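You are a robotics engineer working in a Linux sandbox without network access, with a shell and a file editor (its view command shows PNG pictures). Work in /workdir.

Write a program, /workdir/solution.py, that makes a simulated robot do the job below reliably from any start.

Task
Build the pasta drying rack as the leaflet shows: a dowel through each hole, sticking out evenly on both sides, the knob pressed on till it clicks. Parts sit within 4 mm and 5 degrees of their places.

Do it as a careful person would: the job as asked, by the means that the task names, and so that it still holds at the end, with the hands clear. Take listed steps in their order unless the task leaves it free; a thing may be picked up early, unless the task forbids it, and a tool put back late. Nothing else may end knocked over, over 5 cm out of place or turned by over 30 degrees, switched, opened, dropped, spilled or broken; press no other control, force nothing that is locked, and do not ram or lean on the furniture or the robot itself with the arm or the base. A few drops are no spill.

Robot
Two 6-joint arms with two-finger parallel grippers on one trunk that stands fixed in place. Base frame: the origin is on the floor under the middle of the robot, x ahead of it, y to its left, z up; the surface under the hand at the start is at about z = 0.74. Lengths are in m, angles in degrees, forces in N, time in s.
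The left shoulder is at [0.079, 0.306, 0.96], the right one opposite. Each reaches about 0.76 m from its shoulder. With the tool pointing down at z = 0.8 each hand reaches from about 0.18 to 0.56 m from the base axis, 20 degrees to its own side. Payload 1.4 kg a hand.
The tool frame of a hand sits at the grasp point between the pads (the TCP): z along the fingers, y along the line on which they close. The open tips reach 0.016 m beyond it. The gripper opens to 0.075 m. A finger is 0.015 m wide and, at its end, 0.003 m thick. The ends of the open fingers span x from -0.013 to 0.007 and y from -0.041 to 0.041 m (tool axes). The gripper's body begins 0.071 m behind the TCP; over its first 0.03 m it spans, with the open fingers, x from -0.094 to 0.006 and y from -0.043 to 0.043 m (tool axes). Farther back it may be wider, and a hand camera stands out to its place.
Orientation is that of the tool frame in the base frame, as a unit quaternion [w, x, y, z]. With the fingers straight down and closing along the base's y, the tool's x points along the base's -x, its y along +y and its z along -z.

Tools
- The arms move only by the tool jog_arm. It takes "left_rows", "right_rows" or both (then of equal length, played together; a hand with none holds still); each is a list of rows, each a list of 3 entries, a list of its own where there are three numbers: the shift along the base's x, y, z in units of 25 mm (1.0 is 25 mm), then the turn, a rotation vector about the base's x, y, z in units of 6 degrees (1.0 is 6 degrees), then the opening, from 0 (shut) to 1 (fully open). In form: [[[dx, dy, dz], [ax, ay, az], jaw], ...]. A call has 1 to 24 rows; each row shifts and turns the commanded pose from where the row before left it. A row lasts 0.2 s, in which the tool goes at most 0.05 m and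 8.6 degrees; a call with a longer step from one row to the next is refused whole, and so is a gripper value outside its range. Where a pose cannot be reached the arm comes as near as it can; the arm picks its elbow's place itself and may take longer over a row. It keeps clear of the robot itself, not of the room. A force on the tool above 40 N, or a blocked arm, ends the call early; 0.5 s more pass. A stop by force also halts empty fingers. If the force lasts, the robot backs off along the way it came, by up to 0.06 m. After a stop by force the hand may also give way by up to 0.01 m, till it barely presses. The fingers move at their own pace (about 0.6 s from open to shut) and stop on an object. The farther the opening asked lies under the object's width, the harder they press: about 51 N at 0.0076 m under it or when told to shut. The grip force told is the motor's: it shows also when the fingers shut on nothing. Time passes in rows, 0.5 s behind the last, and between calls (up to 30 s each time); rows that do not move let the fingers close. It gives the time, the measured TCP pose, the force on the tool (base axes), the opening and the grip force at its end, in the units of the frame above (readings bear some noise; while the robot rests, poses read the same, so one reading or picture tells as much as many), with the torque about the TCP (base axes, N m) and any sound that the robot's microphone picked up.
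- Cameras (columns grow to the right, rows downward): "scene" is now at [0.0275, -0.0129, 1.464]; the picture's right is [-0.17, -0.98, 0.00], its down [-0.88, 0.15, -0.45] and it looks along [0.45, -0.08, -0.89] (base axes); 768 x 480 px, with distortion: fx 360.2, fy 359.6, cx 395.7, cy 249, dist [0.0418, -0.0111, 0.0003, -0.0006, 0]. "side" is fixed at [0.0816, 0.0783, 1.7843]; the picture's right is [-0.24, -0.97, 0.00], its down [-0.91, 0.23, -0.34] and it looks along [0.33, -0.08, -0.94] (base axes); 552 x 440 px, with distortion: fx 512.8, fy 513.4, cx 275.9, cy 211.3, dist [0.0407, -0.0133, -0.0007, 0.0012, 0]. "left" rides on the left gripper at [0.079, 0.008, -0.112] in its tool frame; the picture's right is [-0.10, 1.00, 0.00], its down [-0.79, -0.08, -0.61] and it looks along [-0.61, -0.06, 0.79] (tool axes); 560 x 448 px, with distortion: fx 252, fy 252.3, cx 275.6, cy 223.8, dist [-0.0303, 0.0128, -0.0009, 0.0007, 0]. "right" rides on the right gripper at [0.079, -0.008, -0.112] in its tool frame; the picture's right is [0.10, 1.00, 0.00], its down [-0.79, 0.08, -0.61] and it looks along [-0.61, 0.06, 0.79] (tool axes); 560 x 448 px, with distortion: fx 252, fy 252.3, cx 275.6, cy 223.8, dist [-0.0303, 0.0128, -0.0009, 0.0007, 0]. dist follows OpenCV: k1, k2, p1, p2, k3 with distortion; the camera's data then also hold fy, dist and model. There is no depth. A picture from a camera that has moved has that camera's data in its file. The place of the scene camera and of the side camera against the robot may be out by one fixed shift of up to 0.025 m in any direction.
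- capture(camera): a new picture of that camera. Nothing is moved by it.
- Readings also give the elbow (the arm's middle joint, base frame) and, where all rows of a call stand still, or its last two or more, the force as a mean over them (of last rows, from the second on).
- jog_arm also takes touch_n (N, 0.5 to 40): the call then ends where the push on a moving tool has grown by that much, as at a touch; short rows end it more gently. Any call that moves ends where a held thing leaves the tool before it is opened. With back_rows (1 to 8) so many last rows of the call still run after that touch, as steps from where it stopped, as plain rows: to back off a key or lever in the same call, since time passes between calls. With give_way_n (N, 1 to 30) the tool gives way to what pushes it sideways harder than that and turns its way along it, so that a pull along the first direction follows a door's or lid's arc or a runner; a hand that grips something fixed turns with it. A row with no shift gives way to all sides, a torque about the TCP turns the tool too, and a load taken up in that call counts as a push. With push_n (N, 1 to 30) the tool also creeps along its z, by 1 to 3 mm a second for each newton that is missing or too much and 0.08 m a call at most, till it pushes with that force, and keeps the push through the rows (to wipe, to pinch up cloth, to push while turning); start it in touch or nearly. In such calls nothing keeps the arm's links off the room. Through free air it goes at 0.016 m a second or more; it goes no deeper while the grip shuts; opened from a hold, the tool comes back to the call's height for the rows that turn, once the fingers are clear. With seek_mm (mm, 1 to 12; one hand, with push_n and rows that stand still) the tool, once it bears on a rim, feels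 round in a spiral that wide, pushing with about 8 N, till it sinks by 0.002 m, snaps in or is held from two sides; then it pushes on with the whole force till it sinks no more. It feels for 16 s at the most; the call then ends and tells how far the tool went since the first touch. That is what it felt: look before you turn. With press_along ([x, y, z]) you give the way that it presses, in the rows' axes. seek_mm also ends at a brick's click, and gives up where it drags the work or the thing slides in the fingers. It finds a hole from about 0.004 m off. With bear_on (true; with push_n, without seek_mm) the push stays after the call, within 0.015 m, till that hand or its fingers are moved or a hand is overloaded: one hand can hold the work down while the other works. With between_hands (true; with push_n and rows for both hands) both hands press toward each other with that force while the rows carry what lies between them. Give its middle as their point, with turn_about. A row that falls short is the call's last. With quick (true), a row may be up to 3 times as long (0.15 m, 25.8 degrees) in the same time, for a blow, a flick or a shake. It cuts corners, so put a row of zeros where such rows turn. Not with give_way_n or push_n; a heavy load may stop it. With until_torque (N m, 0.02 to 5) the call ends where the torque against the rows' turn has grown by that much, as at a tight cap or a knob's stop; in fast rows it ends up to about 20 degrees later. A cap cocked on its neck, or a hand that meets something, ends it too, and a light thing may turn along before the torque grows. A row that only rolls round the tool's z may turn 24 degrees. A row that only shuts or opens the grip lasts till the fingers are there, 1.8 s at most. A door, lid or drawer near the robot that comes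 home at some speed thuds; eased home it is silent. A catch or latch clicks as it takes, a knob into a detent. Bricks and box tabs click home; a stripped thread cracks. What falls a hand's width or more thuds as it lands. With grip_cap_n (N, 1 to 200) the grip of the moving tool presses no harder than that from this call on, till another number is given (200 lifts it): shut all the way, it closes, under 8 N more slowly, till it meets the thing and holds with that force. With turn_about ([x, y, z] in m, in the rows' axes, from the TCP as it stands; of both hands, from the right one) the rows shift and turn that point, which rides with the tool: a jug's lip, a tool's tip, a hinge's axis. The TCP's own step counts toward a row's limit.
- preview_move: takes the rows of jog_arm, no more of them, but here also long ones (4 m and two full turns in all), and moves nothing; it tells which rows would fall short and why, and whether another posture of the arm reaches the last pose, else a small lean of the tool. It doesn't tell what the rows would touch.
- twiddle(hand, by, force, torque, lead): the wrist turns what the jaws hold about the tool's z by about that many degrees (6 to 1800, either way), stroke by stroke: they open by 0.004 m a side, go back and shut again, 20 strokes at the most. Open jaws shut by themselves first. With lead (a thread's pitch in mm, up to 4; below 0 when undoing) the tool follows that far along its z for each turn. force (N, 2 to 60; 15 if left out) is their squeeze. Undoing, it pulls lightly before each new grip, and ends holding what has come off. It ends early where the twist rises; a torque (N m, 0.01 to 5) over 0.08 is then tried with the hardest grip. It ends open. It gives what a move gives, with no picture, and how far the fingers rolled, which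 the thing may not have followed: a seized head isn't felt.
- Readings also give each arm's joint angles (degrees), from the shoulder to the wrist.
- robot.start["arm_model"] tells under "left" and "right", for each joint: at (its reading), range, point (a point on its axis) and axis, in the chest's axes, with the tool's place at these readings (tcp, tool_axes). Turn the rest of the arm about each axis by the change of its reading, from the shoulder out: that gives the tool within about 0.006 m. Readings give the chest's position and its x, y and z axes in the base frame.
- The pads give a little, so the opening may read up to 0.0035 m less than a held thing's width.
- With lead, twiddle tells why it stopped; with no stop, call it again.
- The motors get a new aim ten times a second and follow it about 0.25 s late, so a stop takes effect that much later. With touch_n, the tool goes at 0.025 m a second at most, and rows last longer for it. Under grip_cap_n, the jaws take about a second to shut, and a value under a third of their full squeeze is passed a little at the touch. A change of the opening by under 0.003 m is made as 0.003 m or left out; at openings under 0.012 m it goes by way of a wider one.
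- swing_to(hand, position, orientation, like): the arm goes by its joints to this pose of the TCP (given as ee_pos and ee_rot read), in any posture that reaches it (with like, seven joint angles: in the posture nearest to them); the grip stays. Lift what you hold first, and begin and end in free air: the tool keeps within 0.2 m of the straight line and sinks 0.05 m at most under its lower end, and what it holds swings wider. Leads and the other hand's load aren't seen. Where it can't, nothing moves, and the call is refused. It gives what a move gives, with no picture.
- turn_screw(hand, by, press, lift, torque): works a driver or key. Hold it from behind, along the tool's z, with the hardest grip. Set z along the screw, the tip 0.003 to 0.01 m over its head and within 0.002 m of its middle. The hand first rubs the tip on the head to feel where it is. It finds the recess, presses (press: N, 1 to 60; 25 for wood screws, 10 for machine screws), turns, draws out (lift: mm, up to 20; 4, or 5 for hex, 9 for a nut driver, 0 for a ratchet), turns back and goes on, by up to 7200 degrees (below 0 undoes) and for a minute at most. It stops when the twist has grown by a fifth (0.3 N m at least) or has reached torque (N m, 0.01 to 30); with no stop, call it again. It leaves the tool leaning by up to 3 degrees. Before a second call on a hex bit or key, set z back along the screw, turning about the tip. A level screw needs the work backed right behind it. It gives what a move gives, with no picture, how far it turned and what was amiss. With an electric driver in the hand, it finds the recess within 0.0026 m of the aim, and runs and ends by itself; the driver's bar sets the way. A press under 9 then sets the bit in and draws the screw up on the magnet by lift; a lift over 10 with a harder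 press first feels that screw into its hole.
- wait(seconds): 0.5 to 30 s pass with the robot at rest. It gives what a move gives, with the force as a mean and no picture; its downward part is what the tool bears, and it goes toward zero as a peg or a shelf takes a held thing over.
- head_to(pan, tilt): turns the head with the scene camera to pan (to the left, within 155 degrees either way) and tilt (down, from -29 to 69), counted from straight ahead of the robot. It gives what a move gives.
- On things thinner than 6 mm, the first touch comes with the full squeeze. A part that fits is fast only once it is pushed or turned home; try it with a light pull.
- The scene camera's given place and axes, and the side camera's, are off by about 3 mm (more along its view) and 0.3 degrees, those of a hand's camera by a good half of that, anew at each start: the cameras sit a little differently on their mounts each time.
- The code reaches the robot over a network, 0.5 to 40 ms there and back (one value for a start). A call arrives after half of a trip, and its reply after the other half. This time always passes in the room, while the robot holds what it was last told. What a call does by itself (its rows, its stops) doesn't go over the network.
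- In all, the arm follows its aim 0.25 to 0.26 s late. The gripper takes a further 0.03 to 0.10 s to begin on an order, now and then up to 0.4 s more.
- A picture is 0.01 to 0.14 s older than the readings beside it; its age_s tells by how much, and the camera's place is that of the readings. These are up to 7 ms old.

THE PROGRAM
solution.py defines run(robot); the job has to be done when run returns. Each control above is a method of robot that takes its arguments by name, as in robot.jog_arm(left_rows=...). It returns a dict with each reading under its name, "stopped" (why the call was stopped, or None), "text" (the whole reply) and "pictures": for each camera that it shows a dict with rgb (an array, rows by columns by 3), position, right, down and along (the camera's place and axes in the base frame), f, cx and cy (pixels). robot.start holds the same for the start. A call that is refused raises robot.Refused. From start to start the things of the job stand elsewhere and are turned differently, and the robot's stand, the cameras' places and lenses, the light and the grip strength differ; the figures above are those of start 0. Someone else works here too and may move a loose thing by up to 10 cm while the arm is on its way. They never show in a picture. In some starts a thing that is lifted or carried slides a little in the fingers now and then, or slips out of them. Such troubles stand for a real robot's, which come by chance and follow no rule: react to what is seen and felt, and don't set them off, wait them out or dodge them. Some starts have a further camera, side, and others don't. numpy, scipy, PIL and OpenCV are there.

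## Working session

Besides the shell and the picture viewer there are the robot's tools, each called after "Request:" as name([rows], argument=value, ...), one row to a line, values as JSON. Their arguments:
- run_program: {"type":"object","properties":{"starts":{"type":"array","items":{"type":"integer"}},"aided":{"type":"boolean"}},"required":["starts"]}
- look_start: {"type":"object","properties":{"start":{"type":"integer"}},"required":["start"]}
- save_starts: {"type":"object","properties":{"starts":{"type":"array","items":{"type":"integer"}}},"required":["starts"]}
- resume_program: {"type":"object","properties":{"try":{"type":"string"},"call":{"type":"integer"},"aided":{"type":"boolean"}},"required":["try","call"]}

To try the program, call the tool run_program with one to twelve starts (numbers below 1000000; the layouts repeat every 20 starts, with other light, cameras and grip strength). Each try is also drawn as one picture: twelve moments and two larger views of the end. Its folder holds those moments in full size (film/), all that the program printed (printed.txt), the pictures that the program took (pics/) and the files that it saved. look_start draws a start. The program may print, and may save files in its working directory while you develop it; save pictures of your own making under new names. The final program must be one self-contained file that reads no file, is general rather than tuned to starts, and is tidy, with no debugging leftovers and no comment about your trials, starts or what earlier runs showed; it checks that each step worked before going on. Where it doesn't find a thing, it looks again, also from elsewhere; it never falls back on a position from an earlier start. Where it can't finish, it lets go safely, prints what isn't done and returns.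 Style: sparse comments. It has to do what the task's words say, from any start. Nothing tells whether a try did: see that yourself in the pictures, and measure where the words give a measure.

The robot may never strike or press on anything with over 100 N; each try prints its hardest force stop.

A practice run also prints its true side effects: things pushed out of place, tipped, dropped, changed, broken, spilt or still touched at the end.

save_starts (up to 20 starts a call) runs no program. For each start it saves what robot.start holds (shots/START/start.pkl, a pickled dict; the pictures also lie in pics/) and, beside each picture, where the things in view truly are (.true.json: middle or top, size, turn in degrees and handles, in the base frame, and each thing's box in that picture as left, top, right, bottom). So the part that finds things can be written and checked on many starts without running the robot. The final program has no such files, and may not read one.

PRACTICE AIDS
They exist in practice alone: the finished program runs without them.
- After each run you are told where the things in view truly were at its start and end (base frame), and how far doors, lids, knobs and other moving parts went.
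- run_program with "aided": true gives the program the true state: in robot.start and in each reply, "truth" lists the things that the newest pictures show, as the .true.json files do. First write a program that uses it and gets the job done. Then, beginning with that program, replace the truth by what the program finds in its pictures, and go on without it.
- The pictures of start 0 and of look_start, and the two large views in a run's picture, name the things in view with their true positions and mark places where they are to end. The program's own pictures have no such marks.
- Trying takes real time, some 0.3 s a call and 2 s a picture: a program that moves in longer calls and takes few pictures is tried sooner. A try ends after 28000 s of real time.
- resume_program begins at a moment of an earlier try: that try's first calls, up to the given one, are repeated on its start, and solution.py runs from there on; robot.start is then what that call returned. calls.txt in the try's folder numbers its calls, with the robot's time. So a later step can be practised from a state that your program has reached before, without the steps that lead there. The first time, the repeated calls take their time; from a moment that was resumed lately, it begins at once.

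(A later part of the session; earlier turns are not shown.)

View /workdir/v/all0.png

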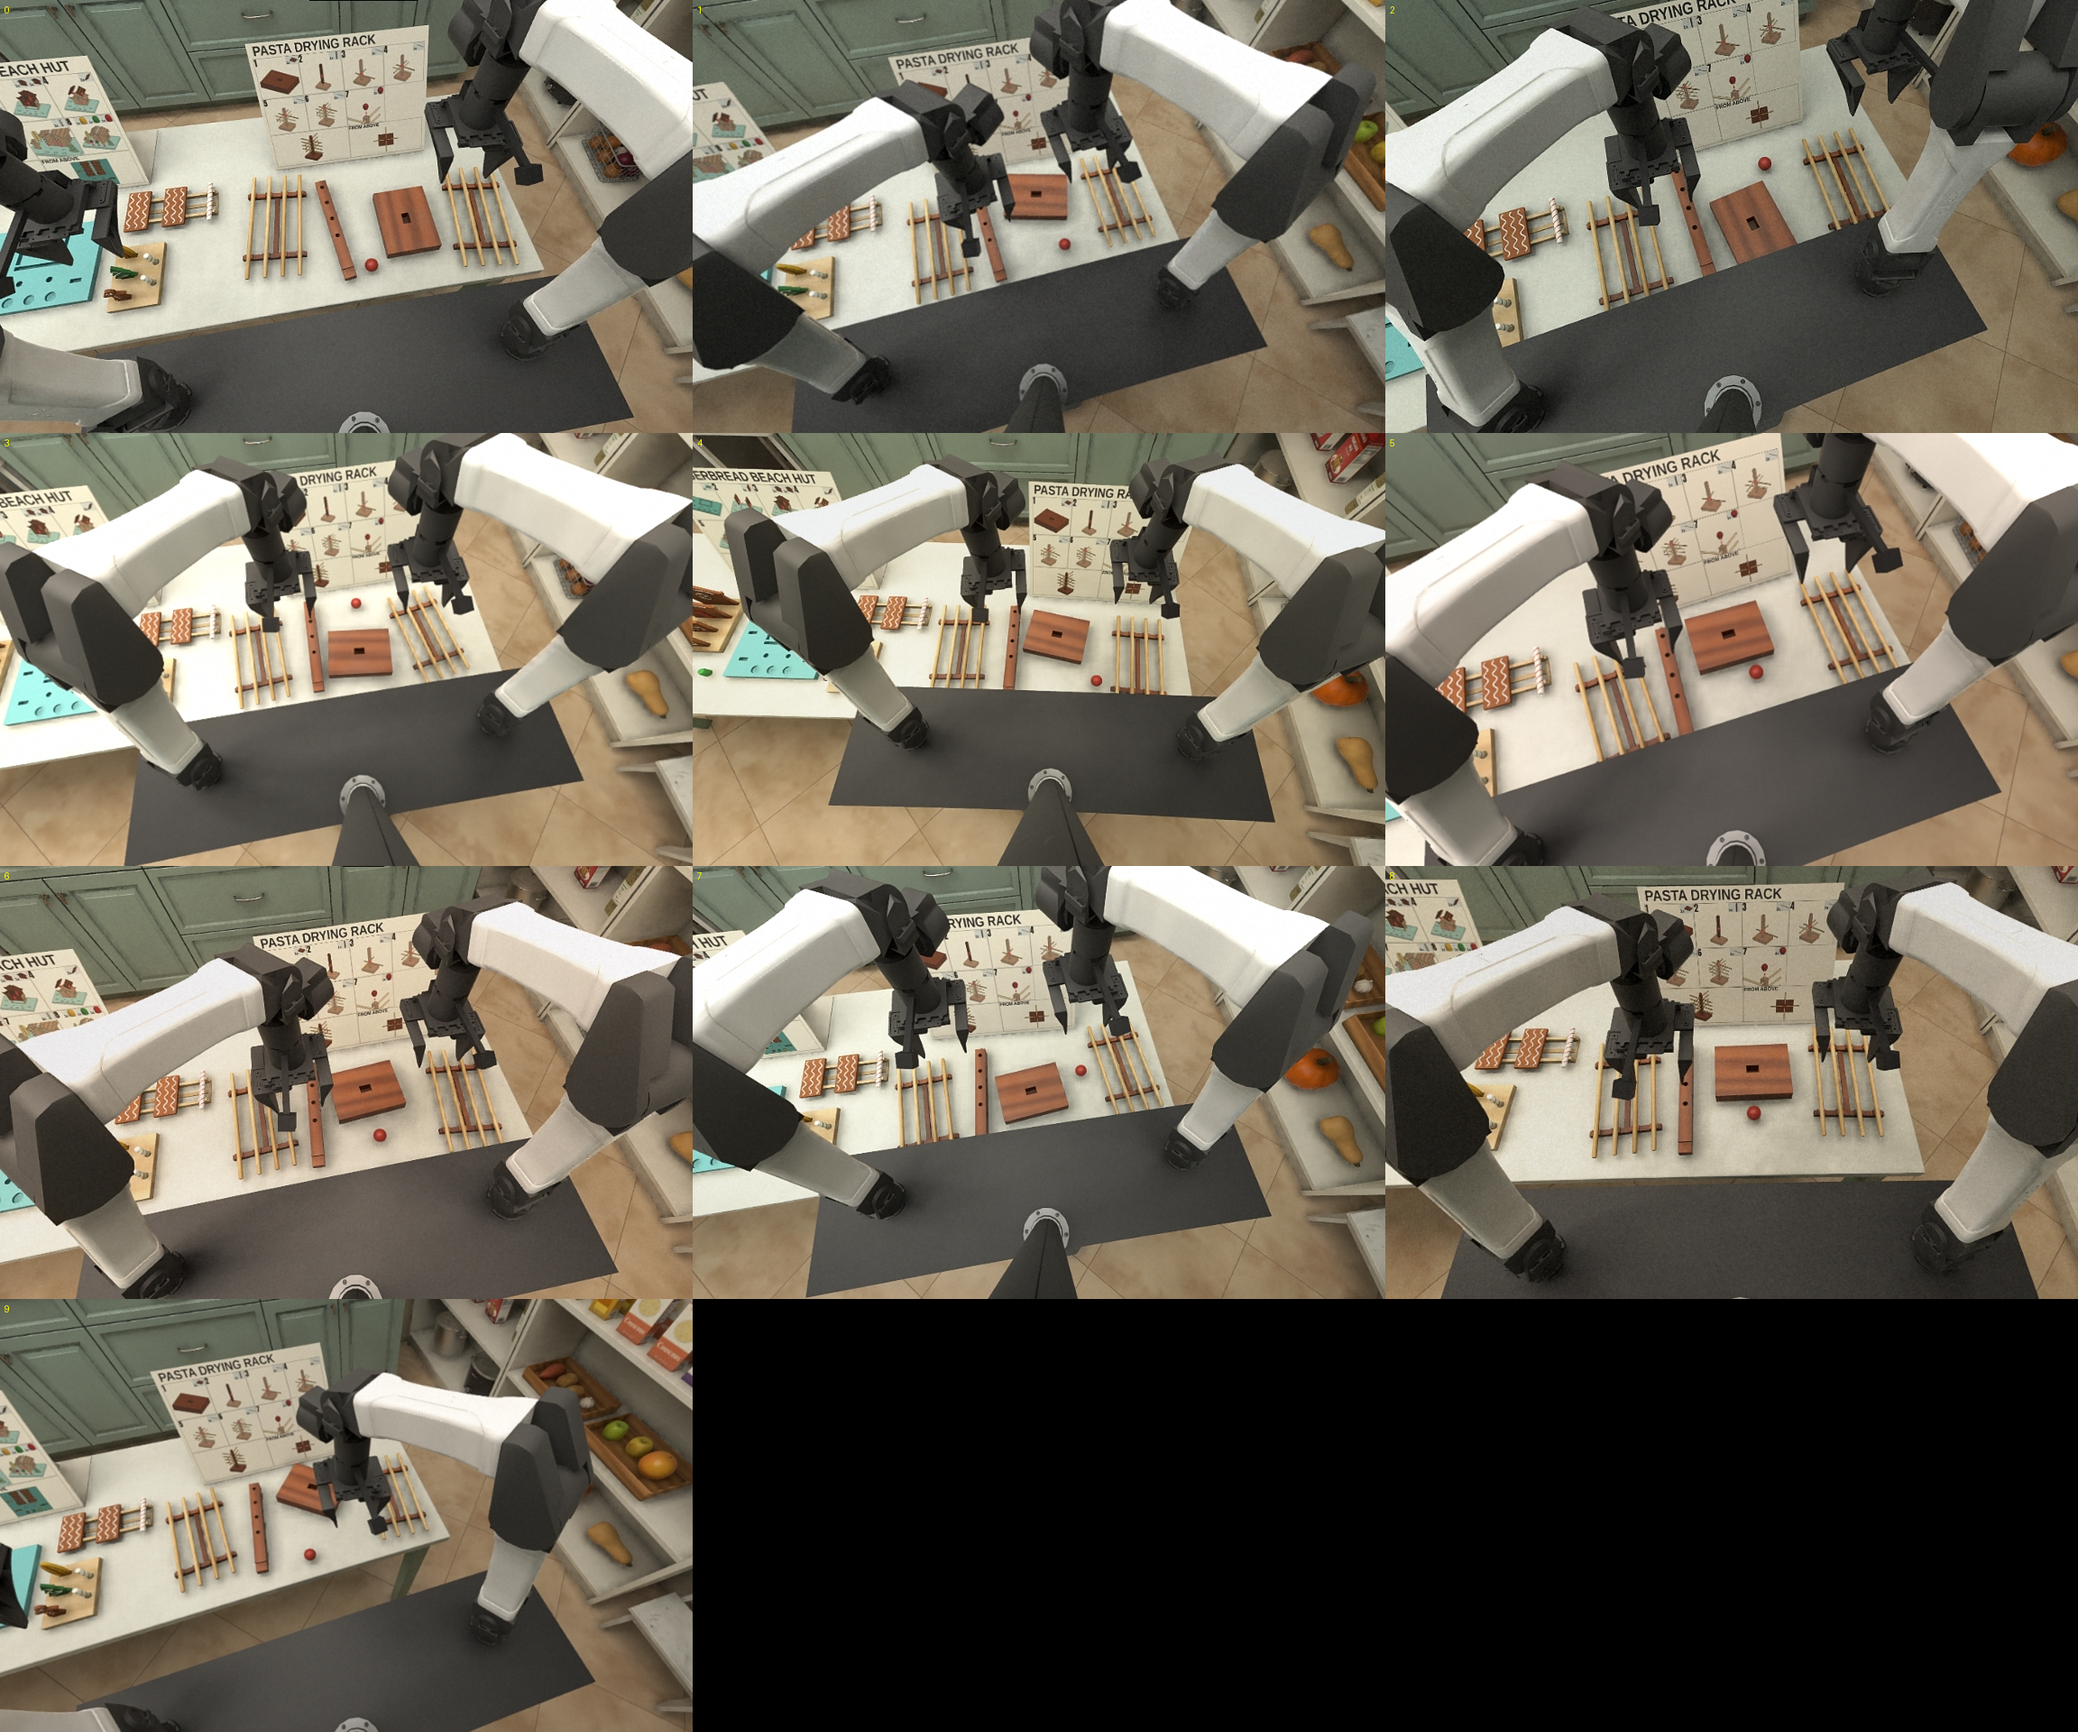

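View /workdir/v/all1.png

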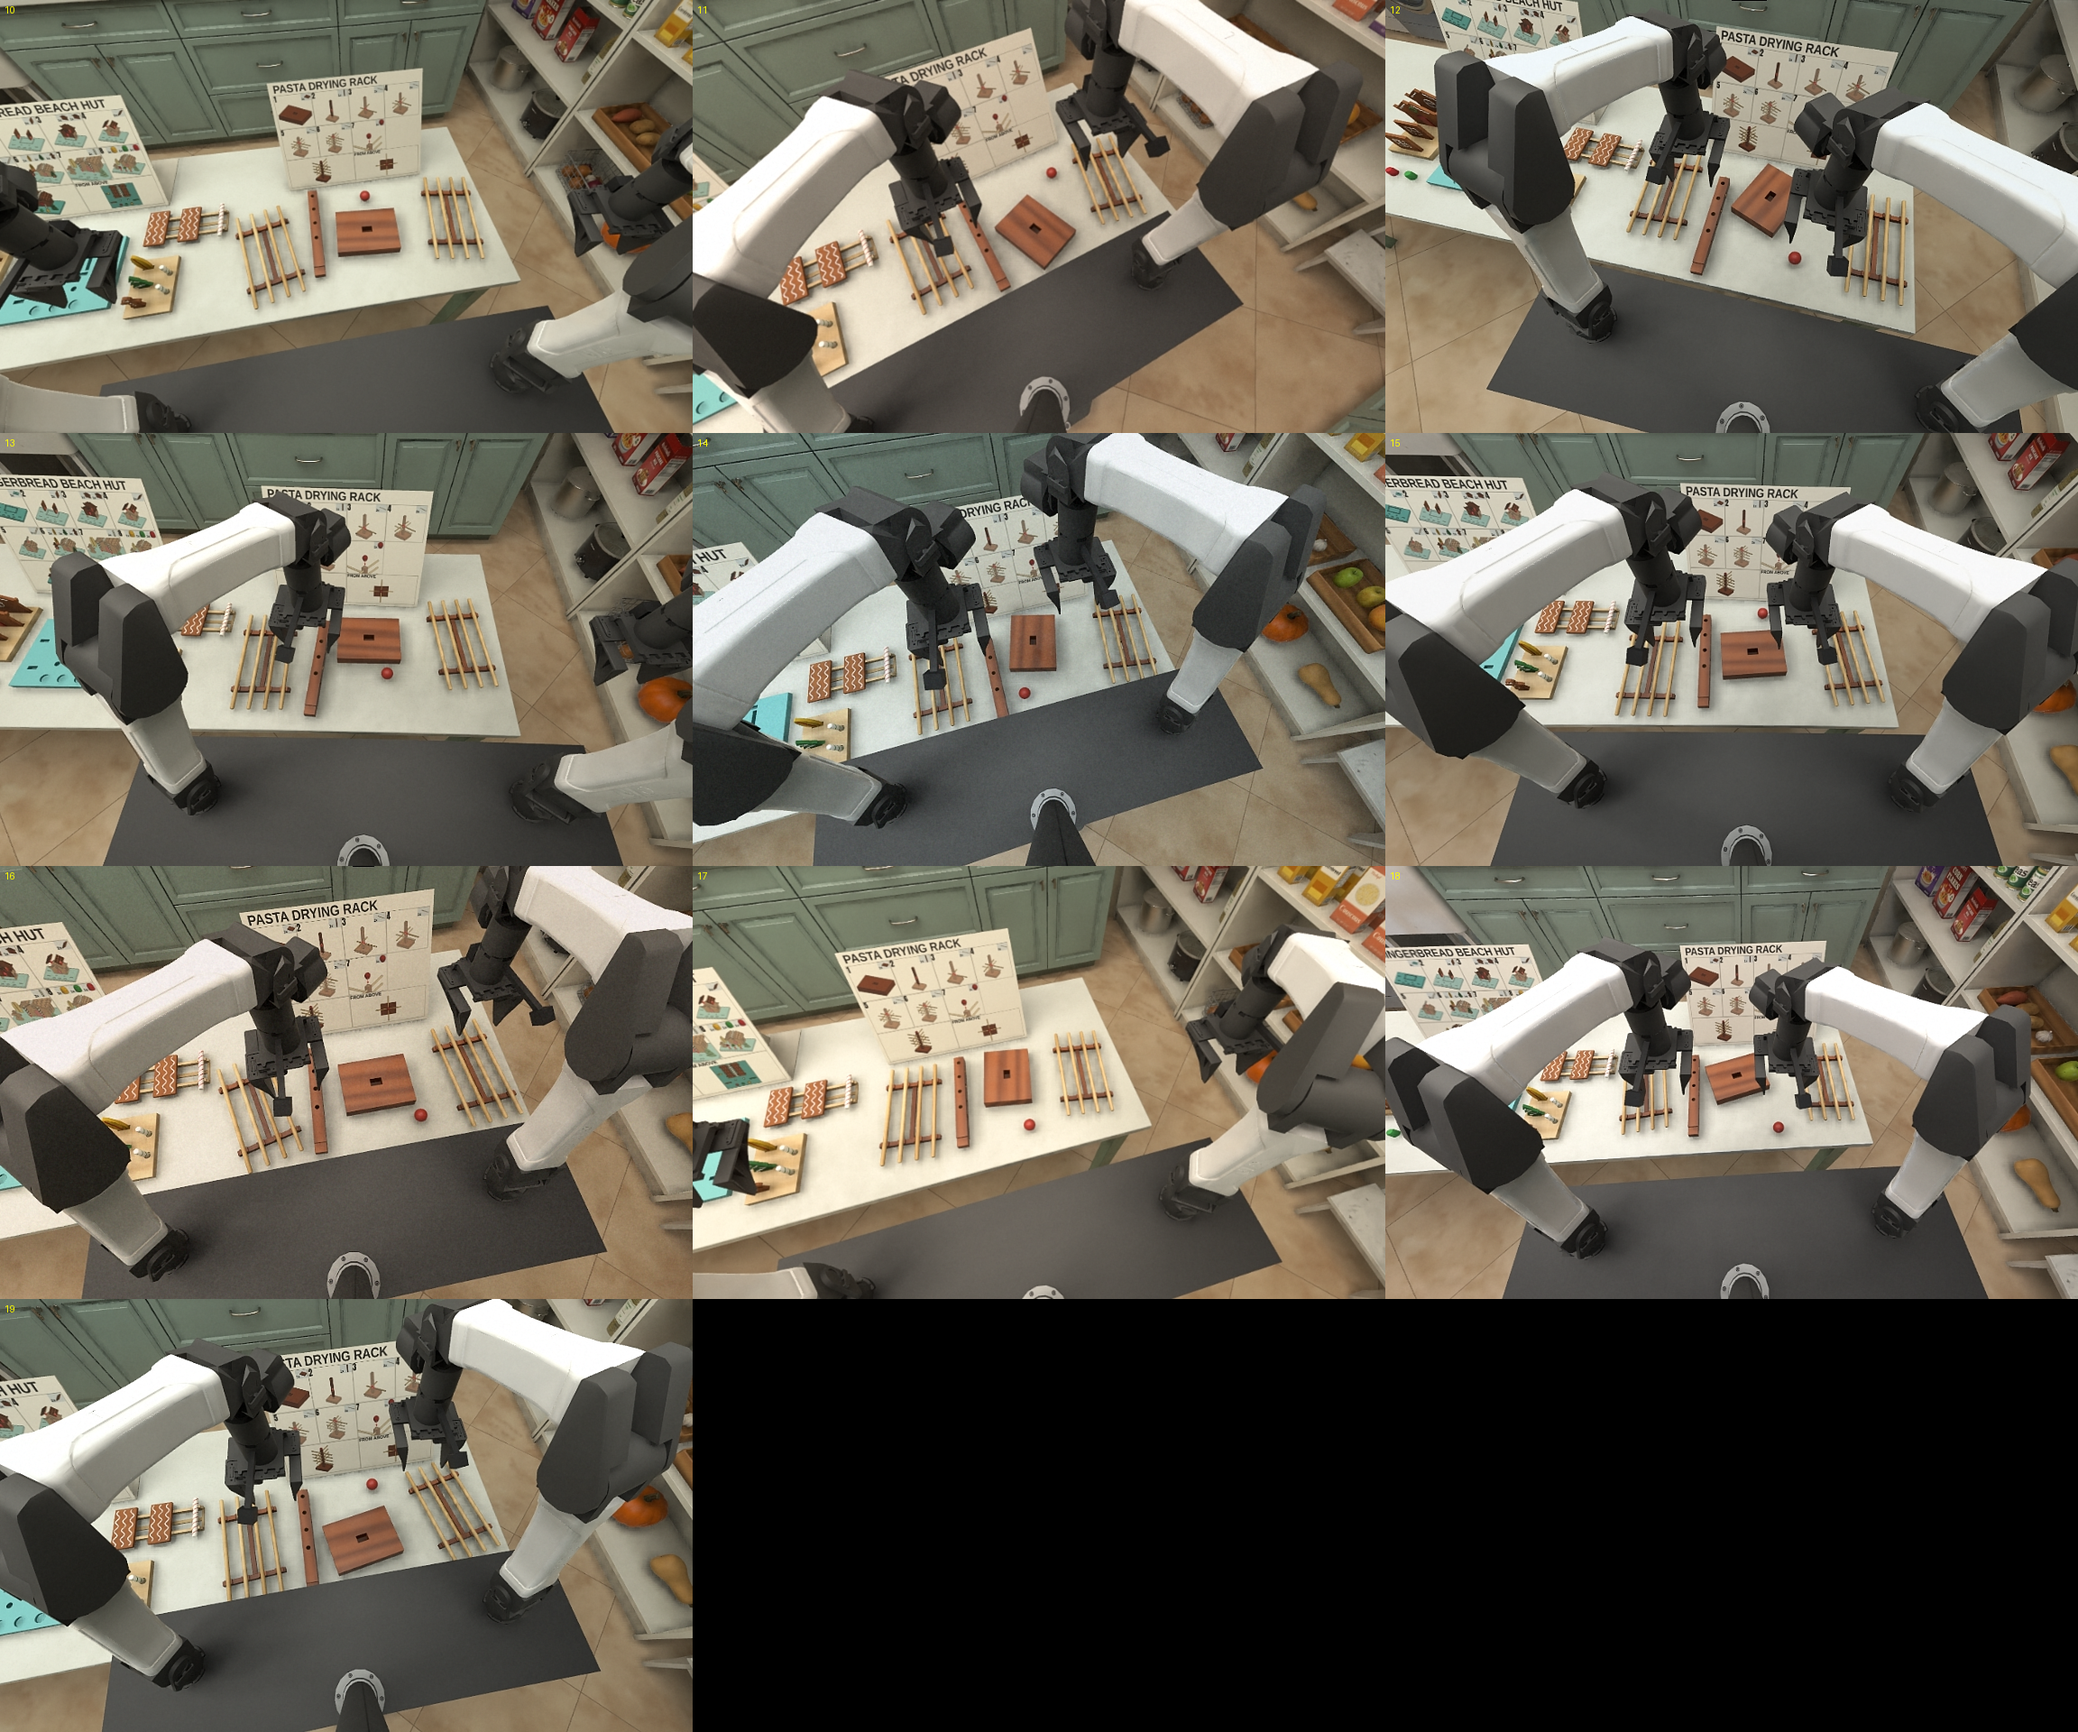

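Request:
look_start(start=1)

```text
time: 0.0
left_ee_pos: [0.2698, 0.0424, 0.9652]
left_ee_rot: [0.0, 0.003, 1.0, 0.004]
left_wrist_force: [-1.4, 1.6, -0.4]
left_torque: [0.0, 0.03, -0.03]
left_width: 0.0752
left_finger_force: 0.1
left_joint angles: [45.6, 20.2, 0.0, 84.1, 76.1, 90.3, 45.3]
left_elbow: [0.1381, 0.2208, 1.2078]
right_ee_pos: [0.2859, -0.1726, 1.0274]
right_ee_rot: [0.001, -0.003, 1.0, 0.003]
right_wrist_force: [-0.2, -0.5, -0.8]
right_torque: [0.0, 0.0, -0.03]
right_width: 0.0752
right_finger_force: 0.1
right_joint angles: [25.2, 6.4, 0.0, 87.0, 86.4, 89.8, 24.9]
right_elbow: [0.105, -0.2791, 1.222]
chest position: [-0.0001, -0.0001, 0.9601]
chest axes: [[1.0, 0.0004, 0.0], [-0.0004, 1.0, 0.0], [0.0, 0.0, 1.0]]
head pan, tilt: [-14.5, 66.8]
pictures: runs/002_start1/pics/000_scene.png, runs/002_start1/pics/000_right.png, runs/002_start1/pics/000_left.png, runs/002_start1/pics/000_side.png
```

View /workdir/runs/002_start1/pics/000_right.png

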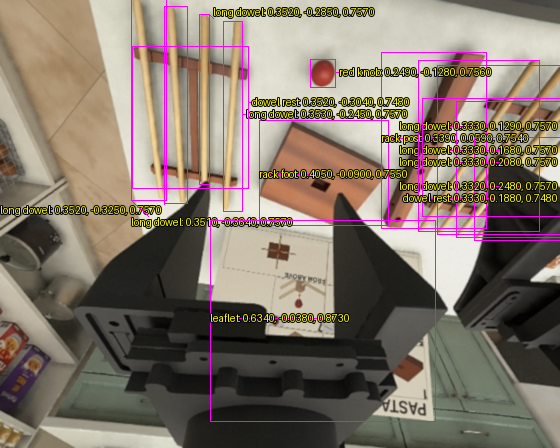

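```bash
cd /workdir; cat shots/1/pics/000_right.true.json | python3 -m json.tool --compact | head -c 3000; echo; python3 - <<'E'
from PIL import Image
import json
W=Image.new('RGB',(1680,896))
for k,(i,c) in enumerate([(1,'left'),(7,'left'),(12,'right'),(3,'left'),(4,'left'),(2,'left')]):
    W.paste(Image.open(f'shots/{i}/pics/000_{c}.png'),((k%3)*560,(k//3)*448))
W.save('v/a.png')
import pickle
for i in range(20):
    s=pickle.load(open(f'shots/{i}/start.pkl','rb'))
    p=s['pictures']
    print(i,s['left_ee_pos'],s['right_ee_pos'],s['chest position'],s['head pan, tilt'],[ (c,p[c]['f'],p[c]['rgb'].shape[:2]) for c in p], p['side']['position'], p['scene']['position'])
    for c in p:
        for x in json.load(open(f'shots/{i}/pics/000_{c}.true.json'))['things']:
            if x['name']=='leaflet' and c=='scene': print('      ',x)
E
```

```text
{"time_s":0.0,"things":[{"name":"rack foot","centre":[0.405,-0.09,0.755],"size":[0.17,0.13,0.03],"yaw":-105.0,"tilt":0,"foot_top_z":[0.74,0.77],"box":[259,120,388,225]},{"name":"rack post","centre":[0.339,0.059,0.754],"size":[0.028,0.028,0.282],"yaw":-86.0,"tilt":90,"foot_top_z":[0.74,0.768],"box":[381,52,486,228]},{"name":"long dowel","centre":[0.332,0.248,0.757],"size":[0.28,0.01,0.01],"yaw":0.0,"tilt":7,"foot_top_z":[0.751,0.763],"box":[474,137,563,240]},{"name":"long dowel","centre":[0.333,0.208,0.757],"size":[0.28,0.01,0.01],"yaw":0.0,"tilt":7,"foot_top_z":[0.751,0.763],"box":[456,101,564,237]},{"name":"long dowel","centre":[0.353,-0.245,0.757],"size":[0.28,0.01,0.01],"yaw":-1.0,"tilt":7,"foot_top_z":[0.751,0.763],"box":[223,21,242,211]},{"name":"long dowel","centre":[0.352,-0.285,0.757],"size":[0.28,0.01,0.01],"yaw":-1.0,"tilt":7,"foot_top_z":[0.751,0.763],"box":[199,14,209,184]},{"name":"long dowel","centre":[0.333,0.168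,0.757],"size":[0.28,0.01,0.01],"yaw":0.0,"tilt":7,"foot_top_z":[0.751,0.763],"box":[437,65,564,234]},{"name":"long dowel","centre":[0.333,0.129,0.757],"size":[0.28,0.01,0.01],"yaw":0.0,"tilt":7,"foot_top_z":[0.751,0.763],"box":[418,60,539,231]},{"name":"long dowel","centre":[0.352,-0.325,0.757],"size":[0.28,0.01,0.01],"yaw":-1.0,"tilt":7,"foot_top_z":[0.751,0.763],"box":[164,6,187,203]},{"name":"long dowel","centre":[0.351,-0.364,0.757],"size":[0.28,0.01,0.01],"yaw":-1.0,"tilt":7,"foot_top_z":[0.751,0.763],"box":[131,-1,166,200]},{"name":"red knob","centre":[0.249,-0.128,0.756],"size":[0.032,0.032,0.032],"yaw":-98.0,"tilt":0,"foot_top_z":[0.74,0.772],"box":[310,59,335,87]},{"name":"dowel rest","centre":[0.333,0.188,0.748],"size":[0.15,0.182,0.017],"yaw":-90.0,"tilt":0,"foot_top_z":[0.74,0.757],"box":[422,98,564,216]},{"name":"dowel rest","centre":[0.352,-0.304,0.748],"size":[0.15,0.182,0.017],"yaw":-91.0,"tilt":0,"foot_top_z":[0.74,0.757],"box":[132,46,248,188]},{"name":"leaflet","centre":[0.634,-0.038,0.873],"size":[0.42,0.193,0.265],"yaw":-92.0,"tilt":0,"foot_top_z":[0.74,1.005],"box":[210,220,435,421]},{"name":"long peppermint stick","centre":[0.465,0.346,0.758],"size":[0.012,0.11,0.012],"yaw":-90.0,"tilt":5,"foot_top_z":[0.751,0.764]}]}

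0 [0.2998, 0.3937, 0.9648] [0.3162, -0.2356, 1.0283] [-0.0002, 0.0002, 0.9601] [-10.0, 63.0] [('scene', 360.2, (480, 768)), ('right', 252.0, (448, 560)), ('left', 252.0, (448, 560)), ('side', 512.8, (440, 552))] [0.0816 0.0783 1.7843] [ 0.0275 -0.0129  1.464 ]
1 [0.2698, 0.0424, 0.9652] [0.2859, -0.1726, 1.0274] [-0.0001, -0.0001, 0.9601] [-14.5, 66.8] [('scene', 323.7, (480, 768)), ('right', 252.0, (448, 560)), ('left', 252.0, (448, 560)), ('side', 571.0, (440, 552))] [0.5833 0.0259 1.7031] [ 0.0201 -0.017   1.4591]
       {'name': 'leaflet', 'centre': [0.634, -0.038, 0.873], 'size': [0.42, 0.193, 0.265], 'yaw': -92.0, 'tilt': 0, 'foot_top_z': [0.74, 1.005], 'box': [216, 40, 425, 193]}
2 [0.2727, -0.0108, 0.9667] [0.3341, -0.4016, 0.9661] [-0.0001, -0.0002, 0.9601] [-19.8, 68.5] [('scene', 390.7, (480, 768)), ('right', 252.0, (448, 560)), ('left', 252.0, (448, 560)), ('side', 603.6, (440, 552))] [0.4421 0.0525 2.0776] [ 0.0155 -0.0222  1.4571]
       {'name': 'leaflet', 'centre': [0.585, -0.16, 0.873], 'size': [0.42, 0.193, 0.265], 'yaw': -91.0, 'tilt': 0, 'foot_top_z': [0.74, 1.005], 'box': [249, -3, 464, 174]}
3 [0.3216, 0.0899, 0.9665] [0.2847, -0.1748, 0.9955] [0.0001, -0.0001, 0.9601] [-9.2, 68.8] [('scene', 306.0, (480, 768)), ('right', 252.0, (448, 560)), ('left', 252.0, (448, 560)), ('side', 603.6, (440, 552))] [ 0.0799 -0.062   1.7373] [ 0.0181 -0.0104  1.4569]
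       {'name': 'leaflet', 'centre': [0.623, -0.073, 0.873], 'size': [0.42, 0.193, 0.265], 'yaw': -89.0, 'tilt': 0, 'foot_top_z': [0.74, 1.005], 'box': [310, 30, 467, 182]}
4 [0.3119, 0.1187, 0.9655] [0.3505, -0.1801, 0.9654] [-0.0001, -0.0001, 0.96] [2.1, 68.8] [('scene', 301.2, (480, 768)), ('right', 252.0, (448, 560)), ('left', 252.0, (448, 560)), ('side', 596.9, (440, 552))] [0.436  0.2514 2.0663] [0.0188 0.0024 1.4568]
       {'name': 'leaflet', 'centre': [0.583, -0.133, 0.873], 'size': [0.42, 0.193, 0.265], 'yaw': -92.0, 'tilt': 0, 'foot_top_z': [0.74, 1.005], 'box': [372, 52, 554, 190]}
5 [0.2735, 0.0244, 0.9653] [0.3011, -0.2558, 1.0253] [-0.0001, -0.0001, 0.9599] [-17.9, 66.7] [('scene', 395.7, (480, 768)), ('right', 252.0, (448, 560)), ('left', 252.0, (448, 560)), ('side', 480.0, (440, 552))] [0.5085 0.111  1.7111] [ 0.0192 -0.021   1.4593]
       {'name': 'leaflet', 'centre': [0.581, -0.101, 0.873], 'size': [0.42, 0.193, 0.265], 'yaw': -87.0, 'tilt': 0, 'foot_top_z': [0.74, 1.005], 'box': [237, -3, 453, 201]}
6 [0.2721, 0.0336, 0.9655] [0.3185, -0.2339, 0.9651] [-0.0002, -0.0, 0.9601] [-10.8, 62.5] [('scene', 351.8, (480, 768)), ('right', 252.0, (448, 560)), ('left', 252.0, (448, 560)), ('side', 603.6, (440, 552))] [ 0.5086 -0.3008  2.0658] [ 0.0279 -0.0141  1.4645]
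       {'name': 'leaflet', 'centre': [0.624, -0.123, 0.873], 'size': [0.42, 0.193, 0.265], 'yaw': -89.0, 'tilt': 0, 'foot_top_z': [0.74, 1.005], 'box': [280, 51, 483, 206]}
7 [0.3025, 0.1412, 0.9971] [0.3077, -0.1325, 1.0142] [-0.0, 0.0, 0.96] [-8.8, 69.3] [('scene', 313.6, (480, 768)), ('right', 252.0, (448, 560)), ('left', 252.0, (448, 560)), ('side', 603.6, (440, 552))] [0.6896 0.0799 2.0636] [ 0.0173 -0.0097  1.4563]
       {'name': 'leaflet', 'centre': [0.579, 0.045, 0.873], 'size': [0.42, 0.193, 0.265], 'yaw': -93.0, 'tilt': 0, 'foot_top_z': [0.74, 1.005], 'box': [252, 47, 424, 193]}
8 [0.3101, 0.1243, 0.9652] [0.3483, -0.186, 0.9653] [-0.0001, -0.0002, 0.9598] [-1.0, 62.9] [('scene', 403.7, (480, 768)), ('right', 252.0, (448, 560)), ('left', 252.0, (448, 560)), ('side', 571.6, (440, 552))] [0.6367 0.0548 1.7175] [ 2.8700e-02 -1.3000e-03  1.4641e+00]
       {'name': 'leaflet', 'centre': [0.679, -0.017, 0.873], 'size': [0.42, 0.193, 0.265], 'yaw': -89.0, 'tilt': 0, 'foot_top_z': [0.74, 1.005], 'box': [279, 18, 509, 178]}
9 [0.2655, 0.4592, 1.0091] [0.3123, -0.117, 0.9664] [0.0, 0.0, 0.9601] [-17.8, 60.4] [('scene', 339.2, (480, 768)), ('right', 252.0, (448, 560)), ('left', 252.0, (448, 560)), ('side', 493.5, (440, 552))] [ 0.262  -0.1693  1.7711] [ 0.0287 -0.024   1.4673]
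10 [0.2876, 0.4189, 0.9638] [0.2268, -0.5007, 0.965] [-0.0, 0.0001, 0.9601] [-9.7, 58.4] [('scene', 327.8, (480, 768)), ('right', 252.0, (448, 560)), ('left', 252.0, (448, 560)), ('side', 535.9, (440, 552))] [ 0.1802 -0.2535  1.8039] [ 0.0343 -0.0137  1.4701]
11 [0.2747, 0.0052, 0.9916] [0.2643, -0.2929, 1.0267] [0.0001, -0.0, 0.9599] [-28.1, 64.6] [('scene', 330.7, (480, 768)), ('right', 252.0, (448, 560)), ('left', 252.0, (448, 560)), ('side', 559.2, (440, 552))] [0.1393 0.1123 1.7193] [ 0.0175 -0.0339  1.4618]
12 [0.3423, 0.1953, 0.9661] [0.2673, -0.0594, 0.9663] [0.0, -0.0, 0.96] [13.3, 63.0] [('scene', 352.4, (480, 768)), ('right', 252.0, (448, 560)), ('left', 252.0, (448, 560)), ('side', 457.5, (440, 552))] [0.5302 0.1299 1.7537] [0.0265 0.0171 1.464 ]
       {'name': 'leaflet', 'centre': [0.694, 0.04, 0.873], 'size': [0.42, 0.193, 0.265], 'yaw': -90.0, 'tilt': 0, 'foot_top_z': [0.74, 1.005], 'box': [358, 28, 569, 188]}
13 [0.3156, 0.1093, 0.9654] [0.262, -0.463, 0.964] [-0.0001, 0.0001, 0.96] [1.6, 62.9] [('scene', 334.6, (480, 768)), ('right', 252.0, (448, 560)), ('left', 252.0, (448, 560)), ('side', 603.6, (440, 552))] [-0.0702 -0.2678  2.069 ] [0.0285 0.0021 1.464 ]
       {'name': 'leaflet', 'centre': [0.681, 0.053, 0.873], 'size': [0.42, 0.193, 0.265], 'yaw': -91.0, 'tilt': 0, 'foot_top_z': [0.74, 1.005], 'box': [289, 58, 481, 193]}
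14 [0.2568, 0.0915, 1.0149] [0.3012, -0.1436, 1.0227] [0.0001, 0.0, 0.9601] [-15.7, 66.3] [('scene', 302.8, (480, 768)), ('right', 252.0, (448, 560)), ('left', 252.0, (448, 560)), ('side', 603.6, (440, 552))] [ 0.4677 -0.0615  2.1117] [ 0.0206 -0.0186  1.4597]
       {'name': 'leaflet', 'centre': [0.594, -0.06, 0.873], 'size': [0.42, 0.193, 0.265], 'yaw': -90.0, 'tilt': 0, 'foot_top_z': [0.74, 1.005], 'box': [272, 68, 439, 211]}
15 [0.3009, 0.1442, 1.0013] [0.3189, -0.1041, 0.9655] [-0.0001, -0.0003, 0.96] [0.4, 63.6] [('scene', 324.1, (480, 768)), ('right', 252.0, (448, 560)), ('left', 252.0, (448, 560)), ('side', 507.1, (440, 552))] [ 0.5868 -0.2337  1.714 ] [2.7500e-02 4.0000e-04 1.4632e+00]
       {'name': 'leaflet', 'centre': [0.684, -0.04, 0.873], 'size': [0.42, 0.193, 0.265], 'yaw': -92.0, 'tilt': 0, 'foot_top_z': [0.74, 1.005], 'box': [327, 55, 516, 187]}
16 [0.2719, 0.0365, 0.9653] [0.3406, -0.3178, 0.9652] [0.0001, 0.0001, 0.9601] [-10.6, 66.6] [('scene', 351.9, (480, 768)), ('right', 252.0, (448, 560)), ('left', 252.0, (448, 560)), ('side', 603.6, (440, 552))] [0.2787 0.1384 2.1193] [ 0.0214 -0.0126  1.4593]
       {'name': 'leaflet', 'centre': [0.617, -0.102, 0.873], 'size': [0.42, 0.193, 0.265], 'yaw': -90.0, 'tilt': 0, 'foot_top_z': [0.74, 1.005], 'box': [265, 25, 481, 187]}
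17 [0.2642, 0.4568, 0.9644] [0.2565, -0.4667, 0.9656] [0.0, 0.0001, 0.9601] [-15.1, 61.1] [('scene', 325.5, (480, 768)), ('right', 252.0, (448, 560)), ('left', 252.0, (448, 560)), ('side', 423.2, (440, 552))] [ 0.1741 -0.0381  1.8094] [ 0.0287 -0.0201  1.4663]
18 [0.3034, 0.1389, 1.008] [0.3155, -0.1088, 0.9655] [0.0001, -0.0001, 0.9597] [-3.5, 60.1] [('scene', 304.9, (480, 768)), ('right', 252.0, (448, 560)), ('left', 252.0, (448, 560)), ('side', 514.0, (440, 552))] [0.6596 0.2324 1.7183] [ 0.0328 -0.0048  1.4677]
       {'name': 'leaflet', 'centre': [0.725, -0.076, 0.873], 'size': [0.42, 0.193, 0.265], 'yaw': -91.0, 'tilt': 0, 'foot_top_z': [0.74, 1.005], 'box': [326, 83, 489, 200]}
19 [0.3193, 0.1029, 0.9651] [0.3422, -0.1967, 0.9653] [-0.0001, -0.0001, 0.9601] [-10.4, 67.4] [('scene', 331.1, (480, 768)), ('right', 252.0, (448, 560)), ('left', 252.0, (448, 560)), ('side', 569.2, (440, 552))] [0.3443 0.2543 1.7336] [ 0.0202 -0.0121  1.4585]
       {'name': 'leaflet', 'centre': [0.583, -0.103, 0.873], 'size': [0.42, 0.193, 0.265], 'yaw': -90.0, 'tilt': 0, 'foot_top_z': [0.74, 1.005], 'box': [296, 47, 482, 202]}
```

View /workdir/v/a.png

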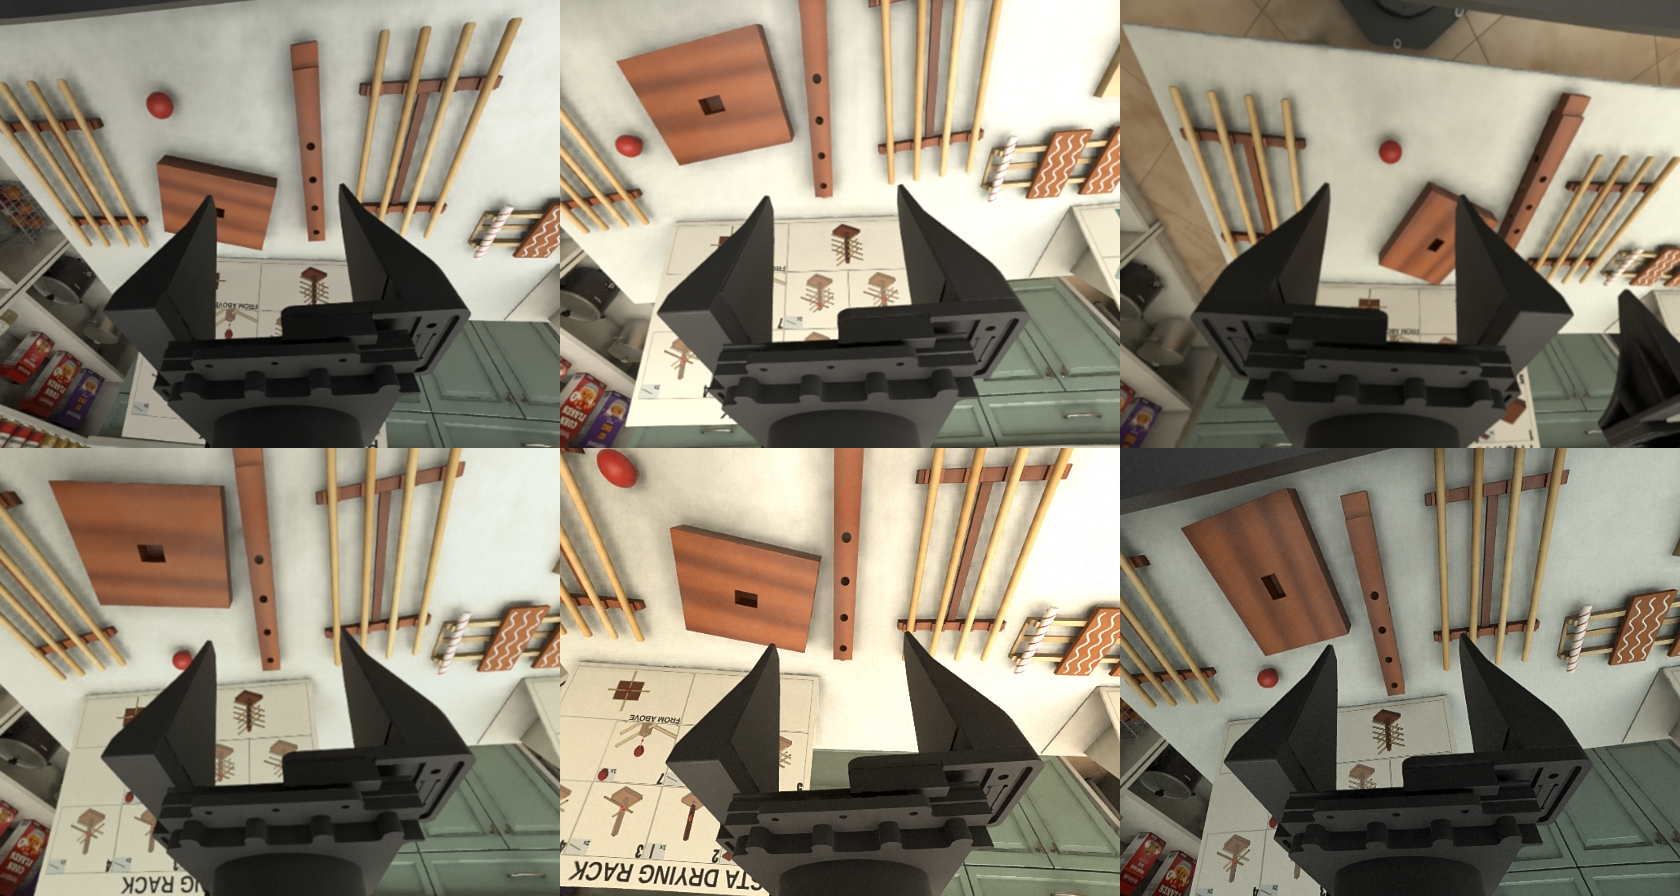

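```bash
cd /workdir; cat > solution.py <<'E'
import numpy as np, pickle, time
from scipy.spatial.transform import Rotation as Rot
def quat(q): return Rot.from_quat([q[1],q[2],q[3],q[0]]).as_matrix()
DOWN=np.diag([-1.,1,-1])
def rz(a): return Rot.from_euler('z',a,degrees=True).as_matrix()
def ry(a): return Rot.from_euler('y',a,degrees=True).as_matrix()
def rx(a): return Rot.from_euler('x',a,degrees=True).as_matrix()
LOG=[]
def run(robot):
    s=robot.start
    print([a for a in dir(robot) if not a.startswith('_')])
    print(s.keys())
    cmd={h:[np.array(s[h+'_ee_pos']),quat(s[h+'_ee_rot'])] for h in ('left','right')}
    def go(h,p,R,jaw=1.0,**kw):
        p0,R0=cmd[h]; d=np.array(p)-p0; w=Rot.from_matrix(R@R0.T).as_rotvec(degrees=True)
        n=int(max(1,np.ceil(np.linalg.norm(d)/0.03),np.ceil(np.linalg.norm(w)/7)))
        rows=[[list(d/n/0.025),list(w/n/6),jaw]]*n+[[[0,0,0],[0,0,0],jaw]]*2
        t=time.time()
        r=robot.jog_arm(**{h+'_rows':rows},**kw)
        cmd[h]=[np.array(p,float),R]
        e=np.array(r[h+'_ee_pos'])-p; er=Rot.from_matrix(quat(r[h+'_ee_rot'])@R.T).as_rotvec(degrees=True)
        print(h,'goal',np.round(p,3),'err mm',np.round(e*1e3,1),'deg',np.round(er,1),r['stopped'],r['time'],list(r['pictures']),r[h+'_joint angles'],r[h+'_wrist_force'],'real',round(time.time()-t,2))
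        return r
    def shot(c,tag):
        t=time.time()
        r=robot.capture(camera=c); LOG.append((tag,c,r)); print('shot',tag,r['time'],round(time.time()-t,2)); return r
    T={x['name']:x for x in s['truth']} if isinstance(s['truth'],list) else s['truth']
    print(s['truth'])
    post=np.array(T['rack post']['centre']); foot=np.array(T['rack foot']['centre']); knob=np.array(T['red knob']['centre'])
    r=go('right',[0.3,-0.42,1.0],DOWN); print(r['text'])
    for dx,z in [(0.1,0.9),(0.1,0.82),(0.02,0.80),(-0.06,0.80),(0.16,0.80)]:
        r=go('left',[post[0]+dx,post[1],z],DOWN); r=shot('left','post')
    print(r['text'])
    print(robot.preview_move(left_rows=[[[10,0,0],[0,0,0],1]])['text'])
    r=go('left',[post[0]+0.05,post[1]-0.02,0.82],rz(80)@DOWN); shot('left','postside')
    r=go('left',[post[0]-0.08,post[1]-0.02,0.80],rz(80)@DOWN); shot('left','postside')
    r=go('left',[0.3,0.35,0.95],DOWN); shot('scene','free')
    r=go('right',[foot[0]+0.04,foot[1],0.9],DOWN); shot('right','foot')
    r=go('right',[foot[0]+0.05,foot[1],0.8],DOWN); shot('right','foot')
    r=go('right',[knob[0]+0.02,knob[1],0.81],DOWN); shot('right','knob')
    r=go('right',[foot[0]+0.08,foot[1],0.9],DOWN); 
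    r=go('right',[foot[0]+0.08,foot[1],0.9],ry(-40)@DOWN); shot('right','leaflet')
    r=go('right',[foot[0]+0.08,foot[1],0.95],ry(-40)@DOWN); shot('right','leaflet')
    pickle.dump(LOG,open('log.pkl','wb'))
E
```

```text
(no output)
```

Request:
run_program(starts=[8], aided=true)

```text
start 8: the program crashed; ended at 5 s after 3 calls; force stops 0; side effects: none; picture: runs/003_start8/film.png
truly, at the start (base frame, m): rack foot middle [0.44, -0.035, 0.755], turned -89.0 degrees; rack post middle [0.39, 0.114, 0.754], turned -88.0 degrees; long dowel middle [0.384, 0.305, 0.757], turned 6.0 degrees; long dowel middle [0.388, 0.265, 0.757], turned 6.0 degrees; long dowel middle [0.422, -0.185, 0.757], turned -2.0 degrees; long dowel middle [0.421, -0.225, 0.757], turned -2.0 degrees; long dowel middle [0.392, 0.225, 0.757], turned 6.0 degrees; long dowel middle [0.396, 0.187, 0.757], turned 6.0 degrees; long dowel middle [0.42, -0.265, 0.757], turned -2.0 degrees; long dowel middle [0.418, -0.304, 0.757], turned -2.0 degrees; red knob middle [0.336, -0.035, 0.756], turned 110.0 degrees; dowel rest middle [0.42, -0.244, 0.748], turned -92.0 degrees; dowel rest middle [0.39, 0.246, 0.748], turned -84.0 degrees; leaflet middle [0.679, -0.017, 0.873], turned -89.0 degrees; long peppermint stick middle [0.515, 0.396, 0.758], turned -90.0 degrees; short peppermint stick middle [0.32, 0.512, 0.769], turned -90.0 degrees
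truly, at the end (base frame, m): rack foot middle [0.44, -0.035, 0.755], turned -89.0 degrees; rack post middle [0.39, 0.114, 0.754], turned -88.0 degrees; long dowel middle [0.384, 0.305, 0.757], turned 6.0 degrees; long dowel middle [0.388, 0.265, 0.757], turned 6.0 degrees; long dowel middle [0.422, -0.185, 0.757], turned -2.0 degrees; long dowel middle [0.421, -0.225, 0.757], turned -2.0 degrees; long dowel middle [0.392, 0.225, 0.757], turned 6.0 degrees; long dowel middle [0.396, 0.187, 0.757], turned 6.0 degrees; long dowel middle [0.42, -0.265, 0.757], turned -2.0 degrees; long dowel middle [0.418, -0.304, 0.757], turned -2.0 degrees; red knob middle [0.336, -0.035, 0.756], turned 110.0 degrees; dowel rest middle [0.39, 0.246, 0.748], turned -84.0 degrees; leaflet middle [0.679, -0.017, 0.873], turned -89.0 degrees; long peppermint stick middle [0.515, 0.396, 0.758], turned -90.0 degrees; dowel rest middle [0.42, -0.244, 0.748], turned -92.0 degrees; gingerbread roof middle [0.515, 0.481, 0.755], turned -90.0 degrees
.017], 'yaw': -92.0, 'tilt': 0, 'foot_top_z': [0.74, 0.757]}, {'name': 'dowel rest', 'centre': [0.39, 0.246, 0.748], 'size': [0.15, 0.182, 0.017], 'yaw': -84.0, 'tilt': 0, 'foot_top_z': [0.74, 0.757]}, {'name': 'leaflet', 'centre': [0.679, -0.017, 0.873], 'size': [0.42, 0.193, 0.265], 'yaw': -89.0, 'tilt': 0, 'foot_top_z': [0.74, 1.005]}, {'name': 'long peppermint stick', 'centre': [0.515, 0.396, 0.758], 'size': [0.012, 0.11, 0.012], 'yaw': -90.0, 'tilt': 5, 'foot_top_z': [0.751, 0.764]}, {'name': 'short peppermint stick', 'centre': [0.32, 0.512, 0.769], 'size': [0.012, 0.012, 0.05], 'yaw': -90.0, 'tilt': 0, 'foot_top_z': [0.744, 0.794]}]
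right goal [ 0.3  -0.42  1.  ] err mm [-0.1 -1.7 -0.6] deg [-0.3  0.  -0.3] None 2.8 [] [-23.1, 8.0, 0.0, 91.6, 80.3, 90.3, -22.9] [0.4, 0.4, -1.1] real 1.2
time: 2.8
left_ee_pos: [0.3101, 0.1242, 0.9652]
left_ee_rot: [0.001, 0.002, 1.0, -0.004]
left_wrist_force: [0.2, -0.1, 1.1]
left_mean force: [-0.2, -0.05, 0.25]
left_torque: [0.0, 0.04, 0.0]
left_width: 0.075
left_finger_force: 0.2
left_joint angles: [30.8, 15.2, 0.0, 90.6, 73.9, 89.7, 30.5]
left_elbow: [0.137, 0.254, 1.215]
right_ee_pos: [0.2999, -0.4217, 0.9994]
right_ee_rot: [0.0, 0.003, 1.0, -0.003]
right_wrist_force: [0.4, 0.4, -1.1]
right_mean force: [-2.36, 1.18, -1.55]
right_torque: [-0.09, -0.03, -0.06]
right_width: 0.075
right_finger_force: 0.2
right_joint angles: [-23.1, 8.0, 0.0, 91.6, 80.3, 90.3, -22.9]
right_elbow: [0.112, -0.3219, 1.221]
right joints allow a turn about the tool's z of: [150.0, -90.0]
chest position: [-0.0001, -0.0002, 0.9598]
chest axes: [[1.0, 0.0, 0.0], [0.0, 1.0, 0.0], [0.0, 0.0, 1.0]]
head pan, tilt: [-1.0, 62.9]
left goal [0.49  0.114 0.9  ] err mm [-5.1 -3.7  4.2] deg [-1.  -2.4  0.2] None 4.7 [] [22.0, 59.7, 0.0, 31.9, 85.7, 90.0, 22.2] [-8.2, 2.5, -2.6] real 0.81
Traceback (most recent call last):
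  File "solution.py", line 32, in run
    r=go('left',[post[0]+dx,post[1],z],DOWN); r=shot('left','post')
                                                ~~~~^^^^^^^^^^^^^^^
  File "solution.py", line 26, in shot
    r=robot.capture(camera=c); LOG.append((tag,c,r)); print('shot',tag,r['time'],round(time.time()-t,2)); return r
                                                                       ~^^^^^^^^
KeyError: 'time'
```

```bash
cd /workdir; head -c 1200 runs/003_start8/printed.txt; ls runs/003_start8 runs/003_start8/*/; cat runs/003_start8/calls.txt | cut -c1-200; sed -i "s/print('shot',tag,r\['time'\],round(time.time()-t,2))/print('shot',tag,list(r),round(time.time()-t,2))/; s/    print(s\['truth'\])//" solution.py; sed -i "s/        return r$/        LOG.append(('move',h,r)); return r/" solution.py
```

```text
['Refused', 'start']
dict_keys(['stopped', 'text', 'time', 'left_ee_pos', 'left_ee_rot', 'left_wrist_force', 'left_torque', 'left_width', 'left_finger_force', 'left_joint angles', 'left_elbow', 'right_ee_pos', 'right_ee_rot', 'right_wrist_force', 'right_torque', 'right_width', 'right_finger_force', 'right_joint angles', 'right_elbow', 'chest position', 'chest axes', 'head pan, tilt', 'truth', 'pictures', 'arm_model'])
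[{'name': 'rack foot', 'centre': [0.44, -0.035, 0.755], 'size': [0.17, 0.13, 0.03], 'yaw': -89.0, 'tilt': 0, 'foot_top_z': [0.74, 0.77]}, {'name': 'rack post', 'centre': [0.39, 0.114, 0.754], 'size': [0.028, 0.028, 0.282], 'yaw': -88.0, 'tilt': 90, 'foot_top_z': [0.74, 0.768]}, {'name': 'long dowel', 'centre': [0.384, 0.305, 0.757], 'size': [0.28, 0.01, 0.01], 'yaw': 6.0, 'tilt': 7, 'foot_top_z': [0.751, 0.763]}, {'name': 'long dowel', 'centre': [0.388, 0.265, 0.757], 'size': [0.28, 0.01, 0.01], 'yaw': 6.0, 'tilt': 7, 'foot_top_z': [0.751, 0.763]}, {'name': 'long dowel', 'centre': [0.422, -0.185, 0.757], 'size': [0.28, 0.01, 0.01], 'yaw': -2.0, 'tilt': 7, 'foot_top_z': [0.751, 0.763]}, {'name': 'long dowel', 'centre': [0.421, -0.225, 0.757], 'size': [0.28, 0.01, 0.01]runs/003_start8:
calls.txt
film
film.png
pics
printed.txt
solution.py

runs/003_start8/film/:
00_0s.png
01_0s.png
02_0s.png
03_0s.png
04_0s.png
05_0s.png
06_5s.png
07_5s.png
08_5s.png
09_5s.png
10_5s.png
11_5s.png

runs/003_start8/pics/:
000_left.json
000_left.png
000_right.json
000_right.png
000_scene.json
000_scene.png
000_side.json
000_side.png
003_left.json
003_left.png
1 2.8 s jog_arm
2 4.7 s jog_arm
3 4.7 s capture
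```

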